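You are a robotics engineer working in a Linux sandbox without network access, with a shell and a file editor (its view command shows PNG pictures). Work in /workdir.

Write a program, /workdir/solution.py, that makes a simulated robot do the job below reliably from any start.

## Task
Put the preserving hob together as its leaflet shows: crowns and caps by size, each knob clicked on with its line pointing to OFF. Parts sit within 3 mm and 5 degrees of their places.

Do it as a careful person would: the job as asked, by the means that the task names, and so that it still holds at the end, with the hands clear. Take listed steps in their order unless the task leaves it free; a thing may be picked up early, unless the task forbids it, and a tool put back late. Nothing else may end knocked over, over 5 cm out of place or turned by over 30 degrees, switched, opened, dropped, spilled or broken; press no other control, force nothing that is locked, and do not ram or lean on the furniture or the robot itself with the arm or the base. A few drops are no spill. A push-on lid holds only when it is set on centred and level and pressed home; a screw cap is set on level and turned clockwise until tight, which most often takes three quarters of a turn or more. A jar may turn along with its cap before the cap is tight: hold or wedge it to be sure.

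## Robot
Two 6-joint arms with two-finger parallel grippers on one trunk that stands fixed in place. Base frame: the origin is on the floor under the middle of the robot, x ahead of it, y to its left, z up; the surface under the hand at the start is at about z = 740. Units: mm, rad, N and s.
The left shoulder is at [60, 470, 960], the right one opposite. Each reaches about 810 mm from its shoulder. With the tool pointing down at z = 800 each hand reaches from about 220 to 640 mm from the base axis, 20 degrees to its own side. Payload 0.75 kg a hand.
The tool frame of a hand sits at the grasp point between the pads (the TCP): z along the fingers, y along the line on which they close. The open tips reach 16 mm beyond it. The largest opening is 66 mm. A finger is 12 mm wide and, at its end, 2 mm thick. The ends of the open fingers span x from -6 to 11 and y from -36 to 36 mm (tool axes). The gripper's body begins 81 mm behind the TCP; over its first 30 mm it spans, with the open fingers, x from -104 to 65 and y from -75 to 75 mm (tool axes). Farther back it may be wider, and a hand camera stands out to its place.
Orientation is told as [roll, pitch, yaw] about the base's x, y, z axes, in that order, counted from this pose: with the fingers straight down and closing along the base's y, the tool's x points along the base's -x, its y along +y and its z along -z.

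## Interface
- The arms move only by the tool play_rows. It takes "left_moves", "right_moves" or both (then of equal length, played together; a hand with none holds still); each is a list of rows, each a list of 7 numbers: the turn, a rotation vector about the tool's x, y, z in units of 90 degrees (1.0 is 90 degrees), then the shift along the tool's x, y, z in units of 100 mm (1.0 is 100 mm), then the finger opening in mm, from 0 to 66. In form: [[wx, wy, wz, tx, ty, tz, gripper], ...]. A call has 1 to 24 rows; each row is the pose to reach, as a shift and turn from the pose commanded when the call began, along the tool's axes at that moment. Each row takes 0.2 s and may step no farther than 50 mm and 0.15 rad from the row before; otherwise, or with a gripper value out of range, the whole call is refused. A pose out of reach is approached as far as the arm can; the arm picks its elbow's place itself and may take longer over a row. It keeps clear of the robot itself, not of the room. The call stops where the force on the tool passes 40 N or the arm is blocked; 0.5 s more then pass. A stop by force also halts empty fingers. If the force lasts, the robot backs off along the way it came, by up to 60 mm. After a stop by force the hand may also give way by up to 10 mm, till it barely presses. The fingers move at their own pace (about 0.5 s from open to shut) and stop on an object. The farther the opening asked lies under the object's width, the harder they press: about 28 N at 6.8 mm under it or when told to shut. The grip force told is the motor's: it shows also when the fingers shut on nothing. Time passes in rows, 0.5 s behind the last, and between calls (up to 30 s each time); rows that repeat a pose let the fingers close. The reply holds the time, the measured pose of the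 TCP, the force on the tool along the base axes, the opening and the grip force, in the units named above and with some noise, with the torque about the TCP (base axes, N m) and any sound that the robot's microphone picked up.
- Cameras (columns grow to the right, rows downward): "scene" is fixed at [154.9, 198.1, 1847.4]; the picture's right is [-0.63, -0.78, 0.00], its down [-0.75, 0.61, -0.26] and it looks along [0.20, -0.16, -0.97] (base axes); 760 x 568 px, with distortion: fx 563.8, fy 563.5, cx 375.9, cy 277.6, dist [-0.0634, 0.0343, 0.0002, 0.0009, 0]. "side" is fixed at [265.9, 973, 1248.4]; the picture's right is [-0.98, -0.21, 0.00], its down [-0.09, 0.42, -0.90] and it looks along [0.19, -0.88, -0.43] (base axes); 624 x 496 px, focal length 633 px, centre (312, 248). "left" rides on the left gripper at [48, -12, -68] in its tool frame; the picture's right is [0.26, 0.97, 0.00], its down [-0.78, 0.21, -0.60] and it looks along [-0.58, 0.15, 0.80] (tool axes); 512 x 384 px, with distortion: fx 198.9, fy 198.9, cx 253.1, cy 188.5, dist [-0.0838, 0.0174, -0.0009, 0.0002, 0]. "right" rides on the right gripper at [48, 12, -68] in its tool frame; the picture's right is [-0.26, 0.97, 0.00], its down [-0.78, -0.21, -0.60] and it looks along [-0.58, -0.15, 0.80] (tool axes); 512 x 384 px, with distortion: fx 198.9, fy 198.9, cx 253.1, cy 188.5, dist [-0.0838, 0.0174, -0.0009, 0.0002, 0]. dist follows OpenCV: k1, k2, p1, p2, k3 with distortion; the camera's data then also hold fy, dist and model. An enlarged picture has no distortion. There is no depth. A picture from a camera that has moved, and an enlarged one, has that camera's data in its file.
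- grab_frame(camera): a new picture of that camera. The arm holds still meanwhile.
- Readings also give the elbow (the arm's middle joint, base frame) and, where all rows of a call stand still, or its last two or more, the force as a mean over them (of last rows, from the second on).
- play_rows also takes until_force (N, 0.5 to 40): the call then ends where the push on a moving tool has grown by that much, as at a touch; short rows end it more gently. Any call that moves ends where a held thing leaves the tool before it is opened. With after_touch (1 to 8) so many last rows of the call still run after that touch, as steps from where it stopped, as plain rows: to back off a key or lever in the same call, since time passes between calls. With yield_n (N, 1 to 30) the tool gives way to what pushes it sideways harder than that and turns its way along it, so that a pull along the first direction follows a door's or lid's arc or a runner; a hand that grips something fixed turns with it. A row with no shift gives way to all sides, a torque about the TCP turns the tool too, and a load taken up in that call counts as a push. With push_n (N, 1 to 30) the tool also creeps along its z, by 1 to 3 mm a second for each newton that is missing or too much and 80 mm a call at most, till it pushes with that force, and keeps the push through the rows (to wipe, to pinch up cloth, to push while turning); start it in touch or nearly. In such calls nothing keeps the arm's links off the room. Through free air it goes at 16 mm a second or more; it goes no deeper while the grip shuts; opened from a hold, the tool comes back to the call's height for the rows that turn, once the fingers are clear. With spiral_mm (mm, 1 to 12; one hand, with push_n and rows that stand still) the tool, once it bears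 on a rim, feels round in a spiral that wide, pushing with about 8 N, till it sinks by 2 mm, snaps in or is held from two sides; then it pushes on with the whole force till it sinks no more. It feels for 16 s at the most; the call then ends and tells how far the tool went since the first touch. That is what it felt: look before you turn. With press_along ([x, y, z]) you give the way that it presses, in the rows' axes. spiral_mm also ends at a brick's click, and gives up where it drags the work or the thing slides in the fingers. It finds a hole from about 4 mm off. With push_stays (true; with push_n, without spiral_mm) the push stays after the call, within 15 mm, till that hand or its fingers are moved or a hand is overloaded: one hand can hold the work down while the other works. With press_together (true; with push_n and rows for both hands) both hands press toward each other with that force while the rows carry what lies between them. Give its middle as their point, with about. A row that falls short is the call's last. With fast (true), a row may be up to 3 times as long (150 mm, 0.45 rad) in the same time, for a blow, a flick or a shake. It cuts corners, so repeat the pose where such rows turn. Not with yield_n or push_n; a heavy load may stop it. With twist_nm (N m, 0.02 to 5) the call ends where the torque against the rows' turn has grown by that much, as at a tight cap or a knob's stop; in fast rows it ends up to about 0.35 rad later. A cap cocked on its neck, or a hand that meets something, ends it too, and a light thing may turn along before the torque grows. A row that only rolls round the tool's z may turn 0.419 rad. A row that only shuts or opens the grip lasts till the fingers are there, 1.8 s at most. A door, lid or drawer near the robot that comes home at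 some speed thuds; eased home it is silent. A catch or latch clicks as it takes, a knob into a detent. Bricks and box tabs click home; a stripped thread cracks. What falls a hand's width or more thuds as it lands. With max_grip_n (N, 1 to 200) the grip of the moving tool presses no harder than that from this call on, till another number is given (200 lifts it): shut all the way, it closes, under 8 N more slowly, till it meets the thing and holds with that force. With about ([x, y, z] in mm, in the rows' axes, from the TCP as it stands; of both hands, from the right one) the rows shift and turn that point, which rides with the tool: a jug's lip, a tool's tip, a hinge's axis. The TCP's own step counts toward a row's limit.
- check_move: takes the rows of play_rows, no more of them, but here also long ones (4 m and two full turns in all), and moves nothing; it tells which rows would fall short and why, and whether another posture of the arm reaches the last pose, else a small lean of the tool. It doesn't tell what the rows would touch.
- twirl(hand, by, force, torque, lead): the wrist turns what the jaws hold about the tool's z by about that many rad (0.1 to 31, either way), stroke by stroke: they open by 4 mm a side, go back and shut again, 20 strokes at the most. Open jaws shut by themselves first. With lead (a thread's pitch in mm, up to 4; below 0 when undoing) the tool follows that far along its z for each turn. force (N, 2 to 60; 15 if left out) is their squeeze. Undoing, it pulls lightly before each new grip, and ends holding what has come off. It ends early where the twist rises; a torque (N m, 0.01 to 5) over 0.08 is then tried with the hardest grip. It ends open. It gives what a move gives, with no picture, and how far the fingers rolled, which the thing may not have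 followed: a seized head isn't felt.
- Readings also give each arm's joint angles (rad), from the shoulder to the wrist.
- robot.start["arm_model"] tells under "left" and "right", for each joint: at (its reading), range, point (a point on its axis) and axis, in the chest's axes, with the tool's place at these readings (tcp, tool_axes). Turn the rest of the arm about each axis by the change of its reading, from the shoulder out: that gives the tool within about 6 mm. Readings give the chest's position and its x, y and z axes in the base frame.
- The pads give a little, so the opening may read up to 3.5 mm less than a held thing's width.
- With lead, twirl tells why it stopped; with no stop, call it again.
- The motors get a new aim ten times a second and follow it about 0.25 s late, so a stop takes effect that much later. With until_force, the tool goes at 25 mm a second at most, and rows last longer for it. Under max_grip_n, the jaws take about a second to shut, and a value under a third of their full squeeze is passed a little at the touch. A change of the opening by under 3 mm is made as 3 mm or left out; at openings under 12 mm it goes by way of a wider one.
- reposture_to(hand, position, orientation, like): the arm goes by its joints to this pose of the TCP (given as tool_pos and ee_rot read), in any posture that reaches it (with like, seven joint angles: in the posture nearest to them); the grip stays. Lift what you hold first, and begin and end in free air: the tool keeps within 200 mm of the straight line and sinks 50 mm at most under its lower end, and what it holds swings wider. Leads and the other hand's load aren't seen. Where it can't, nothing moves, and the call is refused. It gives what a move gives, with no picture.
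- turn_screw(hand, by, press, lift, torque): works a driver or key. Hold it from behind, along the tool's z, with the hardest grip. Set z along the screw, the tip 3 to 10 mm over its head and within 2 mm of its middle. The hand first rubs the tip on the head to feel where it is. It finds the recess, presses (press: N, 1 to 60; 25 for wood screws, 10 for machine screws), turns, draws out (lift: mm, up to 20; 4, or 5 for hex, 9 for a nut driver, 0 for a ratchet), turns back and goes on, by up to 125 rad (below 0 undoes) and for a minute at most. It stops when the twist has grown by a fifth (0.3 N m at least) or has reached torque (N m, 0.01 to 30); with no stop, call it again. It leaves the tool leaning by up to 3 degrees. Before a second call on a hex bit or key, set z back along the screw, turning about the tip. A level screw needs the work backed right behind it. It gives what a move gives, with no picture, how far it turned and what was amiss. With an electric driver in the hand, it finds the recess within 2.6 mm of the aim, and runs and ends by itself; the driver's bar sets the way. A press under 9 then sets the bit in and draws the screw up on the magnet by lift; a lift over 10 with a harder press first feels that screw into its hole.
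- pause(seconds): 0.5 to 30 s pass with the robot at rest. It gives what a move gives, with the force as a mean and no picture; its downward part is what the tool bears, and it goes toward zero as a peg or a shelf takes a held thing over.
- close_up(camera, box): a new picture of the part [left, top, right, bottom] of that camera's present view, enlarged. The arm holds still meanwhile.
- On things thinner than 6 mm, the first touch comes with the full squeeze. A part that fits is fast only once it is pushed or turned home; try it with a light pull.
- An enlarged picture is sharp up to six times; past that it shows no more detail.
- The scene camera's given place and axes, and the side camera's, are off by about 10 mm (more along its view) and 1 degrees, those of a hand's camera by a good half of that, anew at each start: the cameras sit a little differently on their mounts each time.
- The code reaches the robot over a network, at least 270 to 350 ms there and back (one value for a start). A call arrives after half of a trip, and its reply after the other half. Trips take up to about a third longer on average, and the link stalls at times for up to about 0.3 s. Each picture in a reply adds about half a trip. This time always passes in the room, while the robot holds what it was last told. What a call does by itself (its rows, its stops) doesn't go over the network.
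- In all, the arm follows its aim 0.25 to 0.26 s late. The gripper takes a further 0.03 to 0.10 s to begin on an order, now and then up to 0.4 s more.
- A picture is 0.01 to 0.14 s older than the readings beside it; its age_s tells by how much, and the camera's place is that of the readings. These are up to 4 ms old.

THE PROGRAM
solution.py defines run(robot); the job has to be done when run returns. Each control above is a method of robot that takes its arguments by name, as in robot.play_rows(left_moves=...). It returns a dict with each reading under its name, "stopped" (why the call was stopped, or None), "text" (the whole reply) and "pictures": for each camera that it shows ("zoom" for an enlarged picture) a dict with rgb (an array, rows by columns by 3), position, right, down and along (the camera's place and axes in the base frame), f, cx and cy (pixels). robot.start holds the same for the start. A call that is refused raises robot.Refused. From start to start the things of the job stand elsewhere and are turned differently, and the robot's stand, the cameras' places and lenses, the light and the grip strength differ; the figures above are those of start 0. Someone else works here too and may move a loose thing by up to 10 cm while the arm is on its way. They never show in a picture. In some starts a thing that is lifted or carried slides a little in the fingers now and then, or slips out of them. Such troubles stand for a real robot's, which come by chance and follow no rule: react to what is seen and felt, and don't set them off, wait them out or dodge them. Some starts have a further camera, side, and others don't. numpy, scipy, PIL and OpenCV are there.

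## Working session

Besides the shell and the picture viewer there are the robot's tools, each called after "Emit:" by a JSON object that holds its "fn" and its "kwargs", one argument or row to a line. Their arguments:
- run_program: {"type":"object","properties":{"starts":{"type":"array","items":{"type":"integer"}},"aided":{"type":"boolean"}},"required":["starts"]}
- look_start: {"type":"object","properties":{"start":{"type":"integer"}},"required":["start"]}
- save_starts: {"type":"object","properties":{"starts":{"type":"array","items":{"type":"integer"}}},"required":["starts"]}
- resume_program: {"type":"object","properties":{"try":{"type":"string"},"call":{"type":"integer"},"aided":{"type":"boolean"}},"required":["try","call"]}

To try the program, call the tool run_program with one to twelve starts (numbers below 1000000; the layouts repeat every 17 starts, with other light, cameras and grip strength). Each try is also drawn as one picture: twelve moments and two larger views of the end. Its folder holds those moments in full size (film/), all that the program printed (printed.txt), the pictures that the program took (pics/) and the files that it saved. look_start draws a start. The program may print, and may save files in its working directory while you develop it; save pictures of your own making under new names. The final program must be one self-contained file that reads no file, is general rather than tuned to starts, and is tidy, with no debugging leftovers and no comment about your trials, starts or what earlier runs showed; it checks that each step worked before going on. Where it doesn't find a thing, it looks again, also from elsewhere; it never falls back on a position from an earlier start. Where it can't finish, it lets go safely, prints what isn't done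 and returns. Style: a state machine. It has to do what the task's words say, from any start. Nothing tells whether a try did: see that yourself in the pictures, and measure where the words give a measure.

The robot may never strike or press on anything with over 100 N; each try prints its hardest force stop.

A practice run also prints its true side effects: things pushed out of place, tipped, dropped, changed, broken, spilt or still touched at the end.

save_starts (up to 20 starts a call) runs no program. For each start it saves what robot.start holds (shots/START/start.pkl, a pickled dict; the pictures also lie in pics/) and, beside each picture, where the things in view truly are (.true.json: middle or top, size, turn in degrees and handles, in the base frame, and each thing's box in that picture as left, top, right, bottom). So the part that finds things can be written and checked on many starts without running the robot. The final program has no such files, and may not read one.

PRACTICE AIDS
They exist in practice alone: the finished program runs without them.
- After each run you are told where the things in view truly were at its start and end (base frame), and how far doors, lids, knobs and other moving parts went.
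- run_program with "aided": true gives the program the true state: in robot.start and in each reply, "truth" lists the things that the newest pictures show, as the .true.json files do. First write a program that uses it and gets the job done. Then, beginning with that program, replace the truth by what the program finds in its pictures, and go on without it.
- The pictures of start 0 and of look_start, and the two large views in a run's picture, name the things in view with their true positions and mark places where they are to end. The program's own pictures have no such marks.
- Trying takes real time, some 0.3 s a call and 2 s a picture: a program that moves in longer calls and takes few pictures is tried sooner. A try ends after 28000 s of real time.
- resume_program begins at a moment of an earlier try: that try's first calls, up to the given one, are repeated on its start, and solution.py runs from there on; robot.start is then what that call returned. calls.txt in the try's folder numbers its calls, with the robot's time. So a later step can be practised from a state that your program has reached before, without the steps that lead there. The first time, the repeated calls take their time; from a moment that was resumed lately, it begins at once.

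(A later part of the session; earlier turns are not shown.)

```bash
cd /workdir; cat src/g_plan.py; cat src/h_look.py
```

```text
# ---------------------------------------------------------------- what stands where, and planning

ROBOT_PRISMS = [prism(-50, 0, (250, 700), top=95)] + [prism(*s[:2], radius=110, top=300) for s in SHOULDERS.values()]
TABLE_PRISM = (0, 0, 0, 2000, 2000, 0, TABLE)
WIDE, NARROW = 16., 9.                                   # how much wider than a part the fingers come and go


@dataclass(eq=False)
class Grasp:
    """The hand's pose on a part."""
    T: np.ndarray
    grip: Grip


@dataclass(eq=False)
class Part:
    kind: Kind
    T: np.ndarray
    seat: int = None        # the seat that it has been put on
    relays: int = 0         # how often it has been set down on the way
    move: 'Move' = None     # the move that put it on its seat


@dataclass(eq=False)
class Move:
    """One pick and place; source and target are poses of the part. Without a seat the target is on the table."""
    cost: float
    part: Part
    side: str
    grasp: Grasp
    source: np.ndarray
    target: np.ndarray
    seat: int = None

    def opening(self, spare):
        return min(OPEN, self.grasp.grip.width + spare)


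def hand_model():
    """Points on the outside of the shut hand, and the way each moves as the hand opens."""
    sections = [finger_corners(back) for back in (0, 3, 6, 10, 14, 19, 24, 30, 37, 45, 54, 64, 75)]
    finger = np.vstack([np.vstack([c, (c[0] + c[2]) / 2, (c[1] + c[3]) / 2, (c[2] + c[3]) / 2]) for c in sections])
    finger[:, 1] = np.minimum(finger[:, 1], 28)
    body = np.vstack([block((-30, 30), np.linspace(-75, 75, 21), (-97,)), block((-15, 0, 15), (-75, 75), (-97,)),
                      block((36, 48, 60), (-28, -14, 0, 14, 28), (-72, -95)),
                      block((-112, -100, -88), np.linspace(-32, 32, 9), (-105,)),
                      block((-72, -56), np.linspace(-32, 32, 5), (-115,)),
                      block((-45, 45), (-45, 45), (-130, -215))])
    ways = np.repeat([(0, .5, 0), (0, -.5, 0), (0, 0, 0)], [len(finger), len(finger), len(body)], axis=0)
    return np.vstack([finger, finger * (1, -1, 1), body]), ways


HAND_POINTS, HAND_WAYS = hand_model()


def hand_points(opening):
    return HAND_POINTS + np.multiply.outer(opening, HAND_WAYS)


def part_points(kind):
    """Points on the outside of a part."""
    if kind is SUPPORT:
        side = np.vstack([block((55,), np.linspace(-55, 55, 15), (0,)), block((20, 55), (0,), (kind.height,))])
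        return np.vstack(carry(turns(4), side))
    return lathe([(kind.radius, 0), (kind.radius / 2, 0), (kind.radius, kind.height)], sides=16)


def top_of(kind, T):
    return carry(T, part_points(kind))[:, 2].max()


def clearance(points, prisms, far=30.):
    """Least distance of each set of points (..., n, 3) from the prisms, up to `far`."""
    least = np.full(points.shape[:-1], far)
    low, high = points.reshape(-1, 3).min(0) - far, points.reshape(-1, 3).max(0) + far
    for x, y, yaw, half_x, half_y, radius, top in prisms:
        size = np.hypot(half_x, half_y) + radius
        if top < low[2] or not (low[0] - size < x < high[0] + size and low[1] - size < y < high[1] + size):
            continue
        near = points[..., 2] < top + far
        dx, dy, dz = (points[near] - (x, y, top)).T
        u, v = abs(dx * np.cos(yaw) + dy * np.sin(yaw)) - half_x, abs(dy * np.cos(yaw) - dx * np.sin(yaw)) - half_y
        aside = np.hypot(np.maximum(u, 0), np.maximum(v, 0)) - radius
        least[near] = np.minimum(least[near], np.hypot(np.maximum(aside, 0), np.maximum(dz, 0)))
    return least.min(-1)


def grasps_on(kind):
    """The ways to hold a part; the fingertips reach a little past the contacts."""
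    return [Grasp(pose(grip.point, (np.radians(grip.roll), 0, 0))
                  @ hand_pose((0, 0, 0), np.radians(yaw), np.radians(tilt)) @ pose(3 * UP), grip)
            for grip in kind.grips for yaw in grip.yaws for tilt in grip.tilts]


def obstacle(part):
    """The prisms that a part takes up, and their frame."""
    if lean(part.T) < .15:
        return part.kind.prisms, part.T
    points = carry(part.T, part_points(part.kind))
    middle = points.mean(0) * (1, 1, 0)
    return [prism(radius=np.linalg.norm((points - middle)[:, :2], axis=1).max(), top=points[:, 2].max())], pose(middle)


class World:
    """The hob, the parts, and the moves that the arms can make among them."""

    def __init__(self, arms, hob, leaflet, front):
        self.arms, self.hob, self.leaflet, self.front = arms, hob, leaflet, front
        self.parts = []
        self.phantoms = []      # parts that were not there when looked for from near by, or could not be reached
        self.upset = set()      # kinds of which a part has been lost from sight, and may have turned over
        self.snags = []         # hand poses at which something has gone wrong

    def seat_pose(self, kind, seat):
        return self.hob @ pose(kind.seats[seat])

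    def free_seats(self, kind):
        taken = [part.seat for part in self.parts if part.kind is kind]
        return [seat for seat in range(len(kind.seats)) if seat not in taken]

    def loose(self):
        return [part for part in self.parts if part.seat is None]

    def missing(self):
        """The kinds of which not all parts are known."""
        return [kind for kind in KINDS if sum(part.kind is kind for part in self.parts) < len(kind.seats)]

    def over_hob(self, T):
        return (abs((inv(self.hob) @ T)[:2, 3]) < (100, 195)).all()

    def behind_leaflet(self, T):
        x, y = (inv(self.leaflet) @ T)[:2, 3]
        return x > 10 and abs(y) < 205

    def astray(self, part):
        """Whether a loose part is anything but upright on the table."""
        return lean(part.T) > .15 or self.over_hob(part.T)

    def admit(self, parts):
        """Add the parts, the first ones first, as far as they are missing and their place is not taken."""
        for part in parts:
            others = self.loose() + [other for other in self.phantoms + self.parts if other.kind is part.kind]
            if (part.kind in self.missing() and not self.behind_leaflet(part.T)
                    and all(apart(part.T, other.T) > 20 for other in others)):
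                self.parts.append(part)

    def lose(self, part):
        """Forget where a part is."""
        self.parts = [other for other in self.parts if other is not part]
        self.upset.add(part.kind)

    def prisms(self, without=None):
        """All obstacles, the table first."""
        groups = [(ROBOT_PRISMS, pose(TABLE * UP)), (HOB_PRISMS, self.hob), (LEAFLET_PRISMS, self.leaflet)]
        groups += [obstacle(part) for part in self.parts if part is not without]
        return np.array([TABLE_PRISM] + [
            (*carry(T, [(x, y, 0)])[0, :2], heading(T), half_x, half_y, radius, T[2, 3] + top)
            for prisms, T in groups for x, y, half_x, half_y, radius, top in prisms])

    def floors(self, point, reach, without=None):
        """The heights of what something may rest on within reach of a point: the lowest and the three highest."""
        spot = np.array([[*point[:2], 0]])
        gaps = [(clearance(spot, [row], reach + 1), row[-1]) for row in self.prisms(without)]
        lowest = TABLE + DECK * self.over_hob(pose(point))
        return sorted({round(top) for gap, top in gaps if gap < reach and lowest < top < TABLE + 100})[-3:] + [lowest]

    def things(self, near, without=None):
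        """The parts about a pose, as things that block the view."""
        return [(part.kind.shape, part.T) for part in self.parts if part is not without and apart(part.T, near) < 260]

    def blockers(self, near, without=None):
        return self.things(near, without) + [(HOB, self.hob)]

    def strain(self, side, hands, rise):
        """How awkward each of the hand poses is for the arm; infinite if it cannot take it and rise from it."""
        calibration = self.arms[side].calibration
        _, shoulder, elbow, forearm, pitch, roll = calibration.joints(hands).T
        _, _, raised_elbow, _, _, raised_roll = calibration.joints(pose(rise * UP) @ hands).T
        able = ((shoulder < -.2) & (elbow > .45) & (raised_elbow > .33) & (elbow < 2.3) & (abs(forearm) < 1.7)
                & (pitch > .35) & (pitch < 2.05) & (abs(roll) < 2.85)
                & (abs(roll + (raised_roll - roll) * 150 / rise) < 2.95))
        strain = ((lean(hands @ DOWN) / .55) ** 2 + .12 * roll ** 2 + .3 * forearm ** 2
                  + 25 * np.maximum(.75 - elbow, 0) ** 2 + 3 * np.maximum(.7 - pitch, 0))
        return np.where(able, strain, np.inf)

    def options(self, side, kind, poses, grasps, prisms, spare):
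        """For each grasp, the least cost of having it on the part at one of these poses, and that pose."""
        hands = poses[None] @ np.array([grasp.T for grasp in grasps])[:, None]
        cost = np.where((lean(hands @ DOWN) < .92) & (abs(hands[..., 2, 1]) < .22), 0., np.inf)
        able = np.isfinite(cost)
        if able.any():
            cost[able] = self.strain(side, hands[able], 60 if kind is SUPPORT else 35)
        able = np.isfinite(cost)
        if able.any():
            openings = np.minimum([grasp.grip.width + spare for grasp in grasps], OPEN)[able.nonzero()[0]]
            room = clearance(carry(hands[able], hand_points(openings)), prisms)
            cost[able] += np.where(room > 1.5, 4 * np.exp(-room / 3.5), np.inf)
            for snag in self.snags:
                cost[able] += 3 * np.exp(-((twist(inv(snag) @ hands[able]) / np.repeat([25, .3], 3)) ** 2).sum(1))
        return cost.min(1) + [grasp.grip.price / 2 for grasp in grasps], poses[cost.argmin(1)]

    def seatings(self, kind, seats, grasps, prisms):
        """The options for each arm at each seat."""
        barred = np.array([0 if grasp.grip.final else np.inf for grasp in grasps])
        raised, found = pose(kind.let_go * UP), {}
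        for side in self.arms:
            for seat in seats:
                poses = raised @ self.seat_pose(kind, seat) @ turns(kind.symmetry)
                costs, best = self.options(side, kind, poses, grasps, prisms, NARROW)
                found[side, seat] = costs + barred, inv(raised) @ best
        return found

    def spots(self, kind, lying, prisms):
        """Free poses on the table between the arms where a part can be set down, with their costs."""
        rest = pose((-kind.height / 2, 0, kind.radius)) @ spin(1, np.pi / 2) if lying else np.eye(4)
        yaws = np.radians(np.arange(0, 90, 15) if kind is SUPPORT else np.arange(0, 360, 30))
        yaws = yaws if lying or kind.symmetry else yaws[:1]
        places = block(np.arange(-self.front, -100., 12.), np.arange(-420., 421., 12.), (0,))
        poses = (self.hob @ pose(places)[:, None] @ spin(2, yaws)).reshape(-1, 4, 4)
        poses = poses[abs(poses[:, 1, 3]) < 230]
        inside = block(*[np.linspace(-.5, .5, 5) * kind.radius] * 2, (0,))
        points = carry(poses @ rest, np.vstack([part_points(kind), inside]))
        edge = carry(inv(self.hob), points)[..., 0].min(1) + self.front
        room = np.minimum(clearance(points, prisms[1:], 45.), edge - (0 if kind is SUPPORT else 30 if lying else 15))
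        poses, room = poses[room > 6], room[room > 6]
        cost = 3 * np.exp(-room / 12)
        reach = np.max([apart(poses, pose(shoulder)) for shoulder in SHOULDERS.values()], axis=0)
        chosen = []
        for i in np.argsort(cost + np.maximum(reach - 540, 0) / 100):
            turned = abs(wrap(heading(poses[i]) - heading(poses[chosen])))
            if ((apart(poses[i], poses[chosen]) > 45) | (turned > .2)).all():
                chosen.append(i)
                if len(chosen) == (48 if len(yaws) > 1 else 10):
                    break
        return zip(poses[chosen] @ rest, cost[chosen])

    def plan(self, part, holding=None, direct=True):
        """The best next move that brings a part to a free seat, directly or by way of the table; None if none does.

        With `holding`, the part is in the hand already, as that move has it."""
        kind, prisms, every = part.kind, self.prisms(part), grasps_on(part.kind)
        seats = self.free_seats(kind) or [part.seat]
        ends = self.seatings(kind, seats, every, prisms)
        if holding:
            grasps, picks = [holding.grasp], {holding.side: (np.zeros(1), holding.source[None])}
        else:
            grasps, poses = every, part.T @ turns(kind.symmetry)
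            picks = {side: self.options(side, kind, poses, every, prisms, WIDE) for side in self.arms}

        def leg(side, end, seat=None, extra=0.):
            costs = picks[side][0] + end[0] + extra
            g = costs.argmin()
            return Move(costs[g], part, side, grasps[g], picks[side][1][g], end[1][g], seat)

        firsts = self.seatings(kind, seats, grasps, prisms) if holding else ends
        moves = [leg(side, end, seat) for (side, seat), end in firsts.items() if direct and side in picks]
        toll = 2.5 + 6 * part.relays
        to_go = {side: np.min([ends[side, seat][0] for seat in seats], axis=0) for side in self.arms}
        for lying in (False, True)[:1 + (lean(part.T) > 1 and kind is not SUPPORT)]:
            if min((move.cost for move in moves), default=np.inf) < toll + 1:
                break
            from_spot = dict(to_go)
            for spot, cost in self.spots(kind, lying, prisms):
                poses = spot @ turns(0 if lying else kind.symmetry)
                there = {side: self.options(side, kind, poses, every, prisms, WIDE) for side in self.arms}
                onward = min((there[side][0] + from_spot[side]).min() for side in self.arms)
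                extra = toll + cost + (min(onward, 50) if lying and part.relays < 2 else onward)
                for side in self.arms:
                    to_go[side] = np.minimum(to_go[side], there[side][0] + extra)
                for side in picks:
                    end = self.options(side, kind, poses, grasps, prisms, WIDE) if holding else there[side]
                    moves.append(leg(side, end, extra=extra))
        return min((move for move in moves if np.isfinite(move.cost)), key=lambda move: move.cost, default=None)

    def best_move(self, parts):
        return min(filter(None, map(self.plan, parts)), key=lambda move: move.cost, default=None)

    def make_room(self, stuck):
        """A move that sets aside the nearest part of a later step, for parts that cannot be reached or seated."""
        def distance(part):
            return min(0 if self.over_hob(part.T) and part.seat is None else apart(part.T, other.T) for other in stuck)

        later = [part for part in self.parts if stuck and KINDS.index(part.kind) > KINDS.index(stuck[0].kind)]
        near = [part for part in later if distance(part) < part.kind.radius + 70 and part.relays < 2
                and (part.seat is None or part.kind is not KNOB)]
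        return next(filter(None, (self.plan(part, direct=False) for part in sorted(near, key=distance))), None)

    def route(self, side, start, end, points, prisms, margin):
        """The lowest way from over the start to over the end on which the points pass clear of everything."""
        for z in max(start[2, 3], end[2, 3]) + np.arange(0., 170., 10.):
            path = self.arms[side].sweep(*(pose((z - T[2, 3]) * UP) @ T for T in (start, end)))
            if clearance(carry(path, points), prisms, margin + 1).min() > margin:
                break
        return path


# ---------------------------------------------------------------- what the hand cameras see

SIGHTS = [((-130, 200, 150), -50, 10), ((-60, 330, 150), -90, 0), ((20, 230, 140), -130, 0),
          ((-20, 110, 130), -40, 30), ((-130, 60, 130), 0, 15), ((-150, -20, 130), 40, 0)]


def sight_poses(side, hob):
    """Hand poses, high over the table, from which the camera sees the hob from several sides."""
    s = np.sign(SHOULDERS[side][1])
    return [hob @ hand_pose((x, s * y, z), s * np.radians(yaw), np.radians(tilt)) for (x, y, z), yaw, tilt in SIGHTS]


def lookout_poses(side):
    """Hand poses from which the camera sees most of the table from high above."""
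    s = np.sign(SHOULDERS[side][1])
    return [hand_pose((340, s * y, TABLE + 280), 0, 0) for y in (260, 150, 40)]


def search_poses(side):
    """Hand poses from which the camera sees the arm's half of the table from close above."""
    shoulder = SHOULDERS[side]
    bearings = np.sign(shoulder[1]) * np.radians([15, -20, -55])
    return [hand_pose((*(shoulder[:2] + radius * np.array([np.cos(bearing), np.sin(bearing)])), TABLE + 200),
                      bearing, np.radians(tilt))
            for radius, tilt, way in ((330, -12, 1), (500, 0, -1)) for bearing in bearings[::way]]


def calibrate_arm(arm, views, hob):
    """Set the camera's mount and the arm's calibration from views of the hob. True if enough of them fit."""
    arm.mount, share = fit_mount([view.picture for view in views], arm.side, arm.width())
    rough = Calibration(arm.side)
    arm.calibration = rough
    for old in views:
        view = arm.view(old.picture, old.q)
        shifts = [(0, 0), (30, 0), (-30, 0), (0, 30), (0, -30)][:1 if len(rough.sightings) > 2 else 5]
        fit = max((Fit([view], HOB, hob, np.r_[[15] * 3, [.06] * 3], (30, 20, 10, 5, 2.5, 1.2), view.hand,
                       begin=pose((x, y, 0)) @ hob) for x, y in shifts), key=lambda fit: fit.count)
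        if fit.count > 60 and fit.share > .55:
            rough.learn(view.q, hob @ inv(fit.T) @ view.hand, fit.info)
    fine = Calibration(arm.side)
    for old in views:
        view = arm.view(old.picture, old.q)
        fit = Fit([view], HOB, hob, np.r_[[4] * 3, [.02] * 3], (6, 3, 1.5, 1), view.hand)
        if fit.count > 60 and fit.share > .55:
            fine.learn(view.q, hob @ inv(fit.T) @ view.hand, fit.info)
    arm.calibration = fine
    return share > .5 and len(fine.sightings) >= 4


def extent(kind):
    """Corners of a box round a part."""
    r = 55 if kind is SUPPORT else kind.radius + 6
    return block((-r, r), (-r, r), (0, kind.height))


def turned_like(kind, T, other):
    """The pose T of a part, told with that one of its equal turns which is nearest to another pose."""
    m = inv(T) @ other
    angle = np.arctan2(m[1, 0] - m[0, 1], m[0, 0] + m[1, 1])
    return T @ spin(2, angle - (wrap(angle, 2 * np.pi / kind.symmetry) if kind.symmetry else 0))


def alike(a, b):
    """Whether two poses of a part are so close that one plan does for both."""
    change = twist(inv(a) @ b)
    return np.linalg.norm(change[:3]) < 10 and np.linalg.norm(change[3:]) < .15


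def see_part(arm, world, part, guess, doubt, tilt):
    """Fit a part that is within about `doubt` mm and `tilt` rad of the guess, or else lies in any way near it.

    Gives the fit and the views."""
    kind, things, whole = part.kind, world.blockers(guess, part), arm.look()
    spread = np.r_[doubt, doubt, doubt / 2, tilt, tilt, .1 * bool(kind.symmetry)]
    fit = Fit([whole], kind.shape, guess, spread, (2 * doubt, doubt, 2, 1), blockers=things)
    close = arm.look_closer(whole, carry(fit.T, extent(kind)))
    fit = Fit([close], kind.shape, guess, spread, (2, 1, .6), blockers=things, begin=fit.T)
    if fit.share < .65:
        found = find_fallen(whole, kind, carry(guess, [kind.height / 2 * UP])[0], 30, world, part).T
        found = turned_like(kind, found, guess)
        if not alike(found, guess):
            guess, spread = found, np.r_[3, 3, 3, .1, .1, .1 * bool(kind.symmetry)]
        closer = arm.look_closer(whole, carry(found, extent(kind)))
        other = Fit([closer], kind.shape, guess, spread, (3, 2, 1, .6), blockers=things, begin=found)
        if other.share > fit.share + .1:
            fit, close = other, closer
    if kind.waist and (lean(fit.T) > 1 or kind in world.upset - {TUBE}):
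        turned_over = fit.T @ pose(2 * kind.waist * UP, (np.pi, 0, 0))
        other = Fit([close], kind.shape, turned_over, spread, (2, 1, .6) if kind is TUBE else (1, .6), blockers=things)
        fit = other if other.evidence() > fit.evidence() + 4 else fit
    if kind is KNOB and lean(fit.T) < 1:
        fit.T = knob_turn(close, fit.T, 2)
    return fit, [whole, close]


def see_held(arm, kind, held, things):
    """Fit a part that may have slid or pivoted from the pose `held` in the hand. Gives the fit and the views."""
    def best(view, begins, spans):
        return max((Fit([view], kind.shape, view.hand @ held, np.r_[3, 1, 6, .04, .2, .04], spans, view.hand, things,
                        view.hand @ begin) for begin in begins), key=Fit.evidence)

    whole = arm.look()
    slid = [pose(z * UP) @ held for z in (0, 4, 8)]
    rough = best(whole, [*slid, *spin(1, [.15, -.15]) @ held], (6, 4, 2, 1))
    if rough.share < .6:
        rough = max(rough, best(whole, spin(1, [.35, -.35, .6, -.6, .9, -.9]) @ held, (6, 4, 2, 1)), key=Fit.merit)
    close = arm.look_closer(whole, carry(rough.T, extent(kind)))
    moved = best(close, [inv(whole.hand) @ rough.T, *slid], (3, 1.5, 1, .6))
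    still = best(close, [held], (1.3, .8, .6))
    return moved if moved.evidence() > 1.15 * still.evidence() + 3 else still, [whole, close]


def see_hob(arm, views, hob, things):
    """Where the hob is for this arm in its present posture; the arm's calibration learns from it."""
    view = views[-1]
    fit = Fit(views, HOB, hob, np.r_[[2.5] * 3, [.01] * 3], (5, 2.5, 1.2, .7), view.hand, things)
    if fit.count < 40 or fit.share < .4:
        return None
    arm.calibration.learn(view.q, hob @ inv(fit.T) @ view.hand, fit.info)
    return arm.calibration.hand(view.q) @ inv(view.hand) @ fit.T
```

```bash
cd /workdir; cat src/b_view.py src/c_things.py
```

```text
# ---------------------------------------------------------------- pictures and edge fitting

def camera_pose(picture):
    u, _, v = np.linalg.svd(np.array([picture['right'], picture['down'], picture['along']], float).T)
    T = pose(picture['position'])
    T[:3, :3] = u @ v
    return T


def likeness(rgb, colour):
    """A value that rises by about 1 from the usual background to the named colour."""
    r, g, b = rgb[..., 0], rgb[..., 1], rgb[..., 2]
    if colour == 'black':
        return -.7 * np.log(rgb.max(-1) + 25)
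    if colour == 'white':
        return .7 * np.log(rgb.min(-1) + 40)
    if colour == 'brass':
        return 3 * (g - b) / (r + g + b + 30)
    if colour == 'grey':                                 # brightness and hue: a step of either sign counts
        return 2 * np.log(g + 25) + 3j * np.log((r + 40) / (b + 40))
    redness = 2 * (r - g) / (r + g + 30)
    return redness if colour == 'red' else -redness


class View:
    """A picture with the pose that its camera is believed to have."""

    def __init__(self, picture, T, blockers=()):
        self.rgb = np.asarray(picture['rgb'], np.float32)
        self.size = np.array(self.rgb.shape[1::-1])
        self.focal = np.array([picture['f'], picture.get('fy', picture['f'])])
        self.centre = np.array([picture['cx'], picture['cy']]) - .5
        self.matrix = np.array([[self.focal[0], 0, self.centre[0]], [0, self.focal[1], self.centre[1]], [0, 0, 1]])
        self.dist = np.array(picture.get('dist', np.zeros(5)), float)
        self.picture, self.T, self.blockers = picture, T, list(blockers)

    def local(self, points):
        return (points - self.T[:3, 3]) @ self.T[:3, :3]

    def project(self, points):
        q = self.local(points)
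        depth = np.maximum(q[..., 2], 1e-3)
        x, y = q[..., 0] / depth, q[..., 1] / depth
        if self.dist.any():
            k1, k2, p1, p2, k3 = self.dist
            r = np.minimum(x * x + y * y, 6)
            gain = 1 + r * (k1 + r * (k2 + r * k3))
            x, y = (x * gain + 2 * p1 * x * y + p2 * (r + 2 * x * x),
                    y * gain + 2 * p2 * x * y + p1 * (r + 2 * y * y))
        return np.stack([x, y], -1) * self.focal + self.centre

    def shows(self, points, border=5):
        px = self.project(points)
        return ((px > border) & (px < self.size - 1 - border)).all(-1) & (self.local(points)[..., 2] > 15)

    def on_plane(self, px, z):
        """Where the rays through these pixels meet the level plane at height z."""
        flat = cv2.undistortPoints(np.array(px, float).reshape(-1, 1, 2), self.matrix, self.dist).reshape(-1, 2)
        rays = np.c_[flat, np.ones(len(flat))] @ self.T[:3, :3].T
        return self.T[:3, 3] + rays * ((z - self.T[2, 3]) / rays[:, 2:])

    def sample(self, px):
        px = np.asarray(px, np.float32)
        return cv2.remap(self.rgb, px[..., 0], px[..., 1], cv2.INTER_LINEAR, borderMode=cv2.BORDER_REPLICATE)

    def scale(self, points):
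        """Pixels per millimetre at the points."""
        return self.focal[0] / np.maximum(self.local(points)[..., 2], 15)


def outline(view, shape, T, blockers=()):
    """Visible edge points of a shape: places in its frame, outward normals in the picture, colours."""
    eye = carry(inv(T), [view.T[:3, 3]])[0]
    found, colours = [], []
    for piece in shape:
        point, _, n1, n2 = piece.edges.transpose(1, 0, 2)
        front1, front2 = ((eye - point) * n1).sum(1) > 0, ((eye - point) * n2).sum(1) > 0
        edges = piece.edges[(front1 != front2) | (piece.creases & front1 & front2 & ((n1 * n2).sum(1) < .3))]
        edges = edges[view.shows(carry(T, edges[:, 0]))] if piece.colour else edges[:0]
        for other in shape:
            if other is not piece and not other.decal and len(edges):
                reach = np.inf if other.colour == piece.colour and not piece.decal else .999
                edges = edges[~other.meets(eye, edges[:, 0], -.02, reach)]
        found.append(edges)
        colours += [piece.colour] * len(edges)
    edges, colours = np.vstack(found), np.array(colours, str)
    clear = ~hides(view.T[:3, 3], carry(T, edges[:, 0]), colours == 'black', view.blockers + list(blockers))
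    point, along, n1, n2 = edges[clear].transpose(1, 0, 2)
    px = view.project(carry(T, point))
    tangent = unit(view.project(carry(T, point + .1 * along)) - px)
    normal = np.c_[-tangent[:, 1], tangent[:, 0]]
    outward = view.project(carry(T, point + .1 * unit(n1 + n2))) - px
    return point, normal * np.where((normal * outward).sum(1) < 0, -1, 1)[:, None], colours[clear]


def edge_strength(view, px, normal, colours, reach):
    """How much of an edge of each point's colour lies at the offsets -reach .. reach px along its normal."""
    steps = np.arange(-reach - 2, reach + 3.)
    side = np.c_[-normal[:, 1], normal[:, 0]]
    rgb = sum(view.sample((px + k * side)[:, None] + steps[:, None] * normal[:, None]) for k in (-1.5, 0, 1.5)) / 3
    strength = np.zeros((len(px), 2 * reach + 1))
    for colour in np.unique(colours):
        f = likeness(rgb[colours == colour], colour)
        drop = (f[:, :-4] + f[:, 1:-3] - f[:, 3:-1] - f[:, 4:]) / 2
        strength[colours == colour] = abs(drop) if colour == 'grey' else drop
    return strength, rgb[:, 2:-2]


def match_edges(view, shape, T, span, blockers=()):
    """For each visible edge point the best edge in the picture within span mm, and whether there is one."""
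    point, normal, colours = outline(view, shape, T, blockers)
    if not len(point):
        return point, normal, np.zeros((0, 2)), np.zeros(0, bool)
    px = view.project(carry(T, point))
    limit = np.clip(span * view.scale(carry(T, point)), 2.5, 80)
    reach = int(limit.max()) + 4
    strength, rgb = edge_strength(view, px, normal, colours, reach)
    offsets = np.arange(-reach, reach + 1)
    peak = (strength >= np.roll(strength, 1, 1)) & (strength >= np.roll(strength, -1, 1))
    near = offsets / limit[:, None]
    merit = np.where(peak & (abs(near) <= 1), np.tanh(2 * strength) * np.exp(-.7 * near ** 2), -1)
    best = np.clip(merit.argmax(1), 3, 2 * reach - 3)
    rows = np.arange(len(best))
    found = (merit[rows, best] > 0) & (strength[rows, best] > .12)
    window = rgb[rows[:, None], best[:, None] + np.arange(-3, 4)]
    change = window[:, -1] - window[:, 0]
    part = ((window - window[:, :1]) * change[:, None]).sum(2) / ((change ** 2).sum(1, keepdims=True) + 1e-6)
    shift = offsets[best] + np.clip(3.5 - part.clip(0, 1).sum(1), -1.5, 1.5)
    return point, normal, px + normal * shift[:, None], found


class Fit:
    """The pose of a shape that best explains the edges in some views.

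    The spread gives the standard deviation of the first guess along and about the axes of the
    pivot frame. `info` is the information of the pictures alone in that frame, and `share` the
    part of the expected edge points that were found in their place."""

    def __init__(self, views, shape, guess, spread, spans, pivot=None, blockers=(), begin=None):
        pivot = guess if pivot is None else pivot
        place = lambda x: pivot @ pose(x[..., :3], x[..., 3:]) @ inv(pivot) @ guess
        prior = np.diag(1 / np.maximum(spread, 1e-6) ** 2)
        x = np.zeros(6) if begin is None else twist(inv(pivot) @ begin @ inv(guess) @ pivot)
        nudge = np.vstack([np.zeros(6), np.eye(6) * 1e-5])
        for span in spans:
            matches = [(view, *match_edges(view, shape, place(x), span, blockers)) for view in views]
            soft = np.concatenate([np.maximum(span / 4 * view.scale(carry(place(x), point)), .6)
                                   for view, point, *_ in matches])
            found = np.concatenate([m[4] for m in matches])
            for _ in range(4):
                poses = place(x + nudge)
                miss = np.hstack([((view.project(carry(poses, point)) - px) * normal).sum(-1)
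                                  for view, point, normal, px, _ in matches])
                slope = (miss[1:] - miss[0]) / 1e-5
                weight = found / (1 + (miss[0] / soft) ** 2) ** 2 / (2 * soft) ** 2
                self.info = slope * weight @ slope.T
                x = x - np.linalg.solve(self.info + prior, slope * weight @ miss[0] + prior @ x)
        self.T, self.x, self.matches = place(x), x, matches
        self.good = found & (abs(miss[0]) < 2 * soft)
        self.count = int(self.good.sum())
        self.share = self.count / max(len(found), 20)
        self.points = np.vstack([m[1] for m in matches])[self.good]

    def merit(self):
        return self.count * self.share ** 2

    def evidence(self):
        return self.count - .5 * (len(self.good) - self.count)


# ---------------------------------------------------------------- the hob, its parts and the hand

TABLE = 740.
DECK, PLATE = 42., 47.                                   # heights of the hob's top and plates over the table
BURNERS = {'large': (125., 29.), 'small': (0., 21.), 'medium': (-125., 25.)}    # y on the hob, crown radius
BURNER_X, STEM_X = 30., -66.
SLANTS = (0, 8, 16, 23, 29, 35, 40, 45, 50)              # tilts of the hand on an upright part, in degrees
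TILTS = (*SLANTS, 70, 90, 110, 130, 135, 140, -8, -16, -23, -29, -35, -45, -70, -90, -110, -135)


def prism(x=0., y=0., half=(0., 0.), radius=0., top=0.):
    """An obstacle: a rounded upright block, solid down to the table."""
    return x, y, *half, radius, top


@dataclass(eq=False)
class Grip:
    """A place on a part where the fingers may hold it."""
    point: tuple            # midway between the two contacts
    width: float
    price: float = 0.       # how much worse it is than the best grip
    final: bool = True      # whether it will do for putting the part on its seat
    yaws: tuple = (0,)      # how the hand may face about the part's axis, in degrees
    tilts: tuple = TILTS    # and how it may be tilted from that axis
    roll: float = 0.        # 90 where the fingers close along that axis


@dataclass(eq=False)
class Kind:
    """What is known about one sort of part. Its frame is at the middle of its foot."""
    name: str
    shape: list
    prisms: list
    radius: float
    height: float
    symmetry: int           # how many turns about z look alike; 0 for a round part
    least_share: float      # of its edges must be found from above for it to count as seen
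    grips: list
    seats: list             # its places, in the hob's frame
    depth: float            # how far it sinks from first meeting its seat
    let_go: float           # how far above its seat the fingers may open
    waist: float = None     # the height about which it has much the same outline upside down


def end_mark(radius, z, colour, sides=48):
    """A circle that shows on an end face."""
    return Piece(lathe([(radius, z), (radius, z + .01)], sides=sides), colour, decal=True)


def tube_kind():
    shape = [Piece(lathe([(7.5, 0), (9, 1.5), (9, 24)]), 'brass', 1.),
             Piece(lathe([(10.5, 24), (10.5, 41), (8.5, 43)]), 'brass', 1.),
             end_mark(5.25, 43, 'black', 24)]
    grips = [Grip((0, 0, 33), 21), Grip((0, 0, 39), 21, price=2), Grip((0, 0, 13), 18, price=4, final=False),
             Grip((0, 0, 21.5), 43, price=6, final=False, yaws=(0, 180), tilts=(0,), roll=90)]
    return Kind('mixer tube', shape, [prism(radius=10.5, top=43)], radius=10.5, height=43, symmetry=0,
                least_share=.4, grips=grips, depth=25, let_go=11, waist=21.5,
                seats=[(BURNER_X, y, PLATE - 25) for y, _ in BURNERS.values()])


def crown_kind(size):
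    y, r = BURNERS[size]
    shape = [Piece(lathe([(r - 6.5, 0), (r - 5.5, 1), (r - 5.5, 7)]), None),
             Piece(lathe([(r, 7), (r, 25)]), 'grey', creases=True),
             end_mark(12.5, 25, 'grey'), end_mark(12.5, -.01, 'grey'), end_mark(r - 6.5, -.01, 'grey')]
    return Kind(size + ' crown', shape, [prism(radius=r, top=25)], radius=r, height=25, symmetry=0,
                least_share=.55, grips=[Grip((0, 0, 16.5), 2 * r)], depth=17, let_go=0, waist=16,
                seats=[(BURNER_X, y, PLATE + 1)])


def cap_kind(size):
    y, r = BURNERS[size][0], BURNERS[size][1] + 1
    dome = [(r * np.cos(a), 14 + 3 * np.sin(a)) for a in np.linspace(0, 1.45, 6)]
    shape = [Piece(lathe([(9.5, 0), (10.5, 1), (10.5, 6)]), 'black'), Piece(lathe([(r, 6)] + dome), 'black'),
             end_mark(9.5, -.01, 'grey')]
    grips = [Grip((0, 0, 10), 2 * r), Grip((0, 0, 8), 2 * r, price=2, final=False, tilts=(130, 135, 140))]
    return Kind(size + ' cap', shape, [prism(radius=r, top=17)], radius=r, height=17, symmetry=0,
                least_share=.65, grips=grips, depth=6, let_go=0, waist=10, seats=[(BURNER_X, y, PLATE + 20)])


def support_kind():
    side = [block((48.2, 55), (-55, 55), (0, 8.3)), block((48.4, 54.5), (-3.3, 3.3), (8.3, 50.9)),
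            block((18.3, 54.5), (-3.3, 3.3), (43.9, 50.9))]
    shape = [Piece(carry(spin(2, k * np.pi / 2), corners), 'black', 3.) for k in range(4) for corners in side]
    prisms = [p for s in (1, -1) for p in (
        prism(s * 36.5, 0, (18.5, 3.5), top=52), prism(0, s * 36.5, (3.5, 18.5), top=52),
        prism(s * 51.5, 0, (3.5, 55), top=8), prism(0, s * 51.5, (55, 3.5), top=8))]
    return Kind('pan support', shape, prisms, radius=78, height=52, symmetry=4,
                least_share=.65, grips=[Grip((-28, 0, 46.5), 7, tilts=SLANTS)], depth=5, let_go=0,
                seats=[(BURNER_X, y, DECK) for y, _ in BURNERS.values()])


def knob_kind():
    ridge = np.vstack([block((-17, 17), (-4, 4), (13, 25)), block((-15, 15), (-6, 6), (13, 25)),
                       block((-15, 15), (-4, 4), (27,))])
    shape = [Piece(lathe([(18, 0), (18, 13.5)]), 'black'), Piece(ridge, 'black'),
             Piece(block((3.5, 15.5), (-1.25, 1.25), (27, 27.01)), 'white', .7, decal=True)]
    grips = [Grip((0, 0, 21), 12, yaws=(0, 180), tilts=tuple(tilt for tilt in TILTS if abs(tilt) <= 35)),
             Grip((0, 0, 8), 36, price=3, final=False, yaws=tuple(range(0, 360, 20)), tilts=(45, 90, 135)),
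             Grip((0, 0, 13.5), 27, price=6, final=False, yaws=(0, 180), tilts=tuple(range(0, 360, 30)), roll=90)]
    return Kind('knob', shape, [prism(radius=18, top=13.5), prism(half=(17, 6), top=27)], radius=18, height=27,
                symmetry=1, least_share=.65, grips=grips, depth=12, let_go=1.5,
                seats=[(STEM_X, y, DECK + .3) for y, _ in BURNERS.values()])


TUBE, SUPPORT, KNOB = tube_kind(), support_kind(), knob_kind()
CROWNS, CAPS = [crown_kind(size) for size in BURNERS], [cap_kind(size) for size in BURNERS]
STEPS = [[TUBE], CROWNS, CAPS, [SUPPORT], [KNOB]]        # in the leaflet's order
KINDS = [kind for step in STEPS for kind in step]


def hob_model():
    shape = [Piece(block((-100, 100), (-195, 195), (8, DECK)), 'red', 6.)]
    prisms = [prism(half=(100, 195), top=DECK), prism(0, -205, (100, 10), top=30)]
    for y, r in BURNERS.values():
        plate = (BURNER_X - 47, BURNER_X + 47), (y - 47, y + 47)
        shape += [
            Piece(block(*plate, (PLATE - .01, PLATE)), 'steel', 4., True),
            Piece(block(*plate, (DECK, PLATE - .05)), None, 50.),
            Piece(block((-45, -39), (y - 1.2, y + 1.2), (DECK, DECK + .01)), 'white', 1.5, True),
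            Piece(lathe([(3, DECK), (3, DECK + 11), (2, DECK + 12)], STEM_X, y, 16), 'brass', 1.5),
            Piece(lathe([(r + 2, PLATE), (r + 2, PLATE + 8)], BURNER_X, y, 16), None, 50.),
            Piece(lathe([(2.5, PLATE), (2.5, PLATE + 20)], BURNER_X + 27, y - 26, 6), None, 50.)]
        prisms += [prism(BURNER_X, y, (47, 47), top=PLATE), prism(BURNER_X, y, radius=r + 2, top=PLATE + 8),
                   prism(BURNER_X + 27, y - 26, radius=2.5, top=PLATE + 20), prism(STEM_X, y, radius=3, top=DECK + 12)]
    return shape, prisms


HOB, HOB_PRISMS = hob_model()
LEAFLET = [Piece(carry(spin(1, .61), block((0, .5), (-213, 213), (0, 297))), 'white', 8.)]     # it leans back
LEAFLET_PRISMS = [prism(97 + k * 20, 0, (100, 218), top=30 + k * 29) for k in range(9)]

# The hand's frame has the tool's axes and lies midway between the fingertips.
TIPS = pose((2.5, 0, 16))
MOUNTS = {'left': inv(TIPS) @ pose((47.7, -12.8, -67.8), (-.5435, -.419, 1.2638)),
          'right': inv(TIPS) @ pose((47.7, 12.8, -67.8), (-.448, -.582, 1.7592))}


def finger_corners(back):
    """Cross-section of the +y finger at a distance behind its tip, with the hand shut."""
    inner, outer = 4.95 + .368 * back, 4.95 + .193 * back
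    return np.vstack([block((-inner, inner), (.102 * back,), (-back,)),
                      block((-outer, outer), (1.8 + .446 * back,), (-back,))])


FINGER_ENDS = [Piece(np.vstack([finger_corners(0), finger_corners(30)]) * (1, s, 1), 'black', 1.) for s in (1, -1)]
FINGER_ROOTS = [Piece(np.vstack([finger_corners(30), finger_corners(72) + (1, 2, 0)]) * (1, s, 1), 'black', 50.)
                for s in (1, -1)]


def fingers_at(T, opening):
    """The fingers as things that block the view."""
    return [([end, root], T @ pose((0, s * opening / 2, 0)))
            for end, root, s in zip(FINGER_ENDS, FINGER_ROOTS, (1, -1))]


def finger_shape(opening):
    """The ends of both fingers, with only the edges that show against the background."""
    shape = [Piece(end.corners + (0, s * opening / 2, 0), 'black', 1.) for end, s in zip(FINGER_ENDS, (1, -1))]
    for piece in shape:
        piece.edges = piece.edges[piece.edges[:, 0, 2] > -29.5]
    return shape
```

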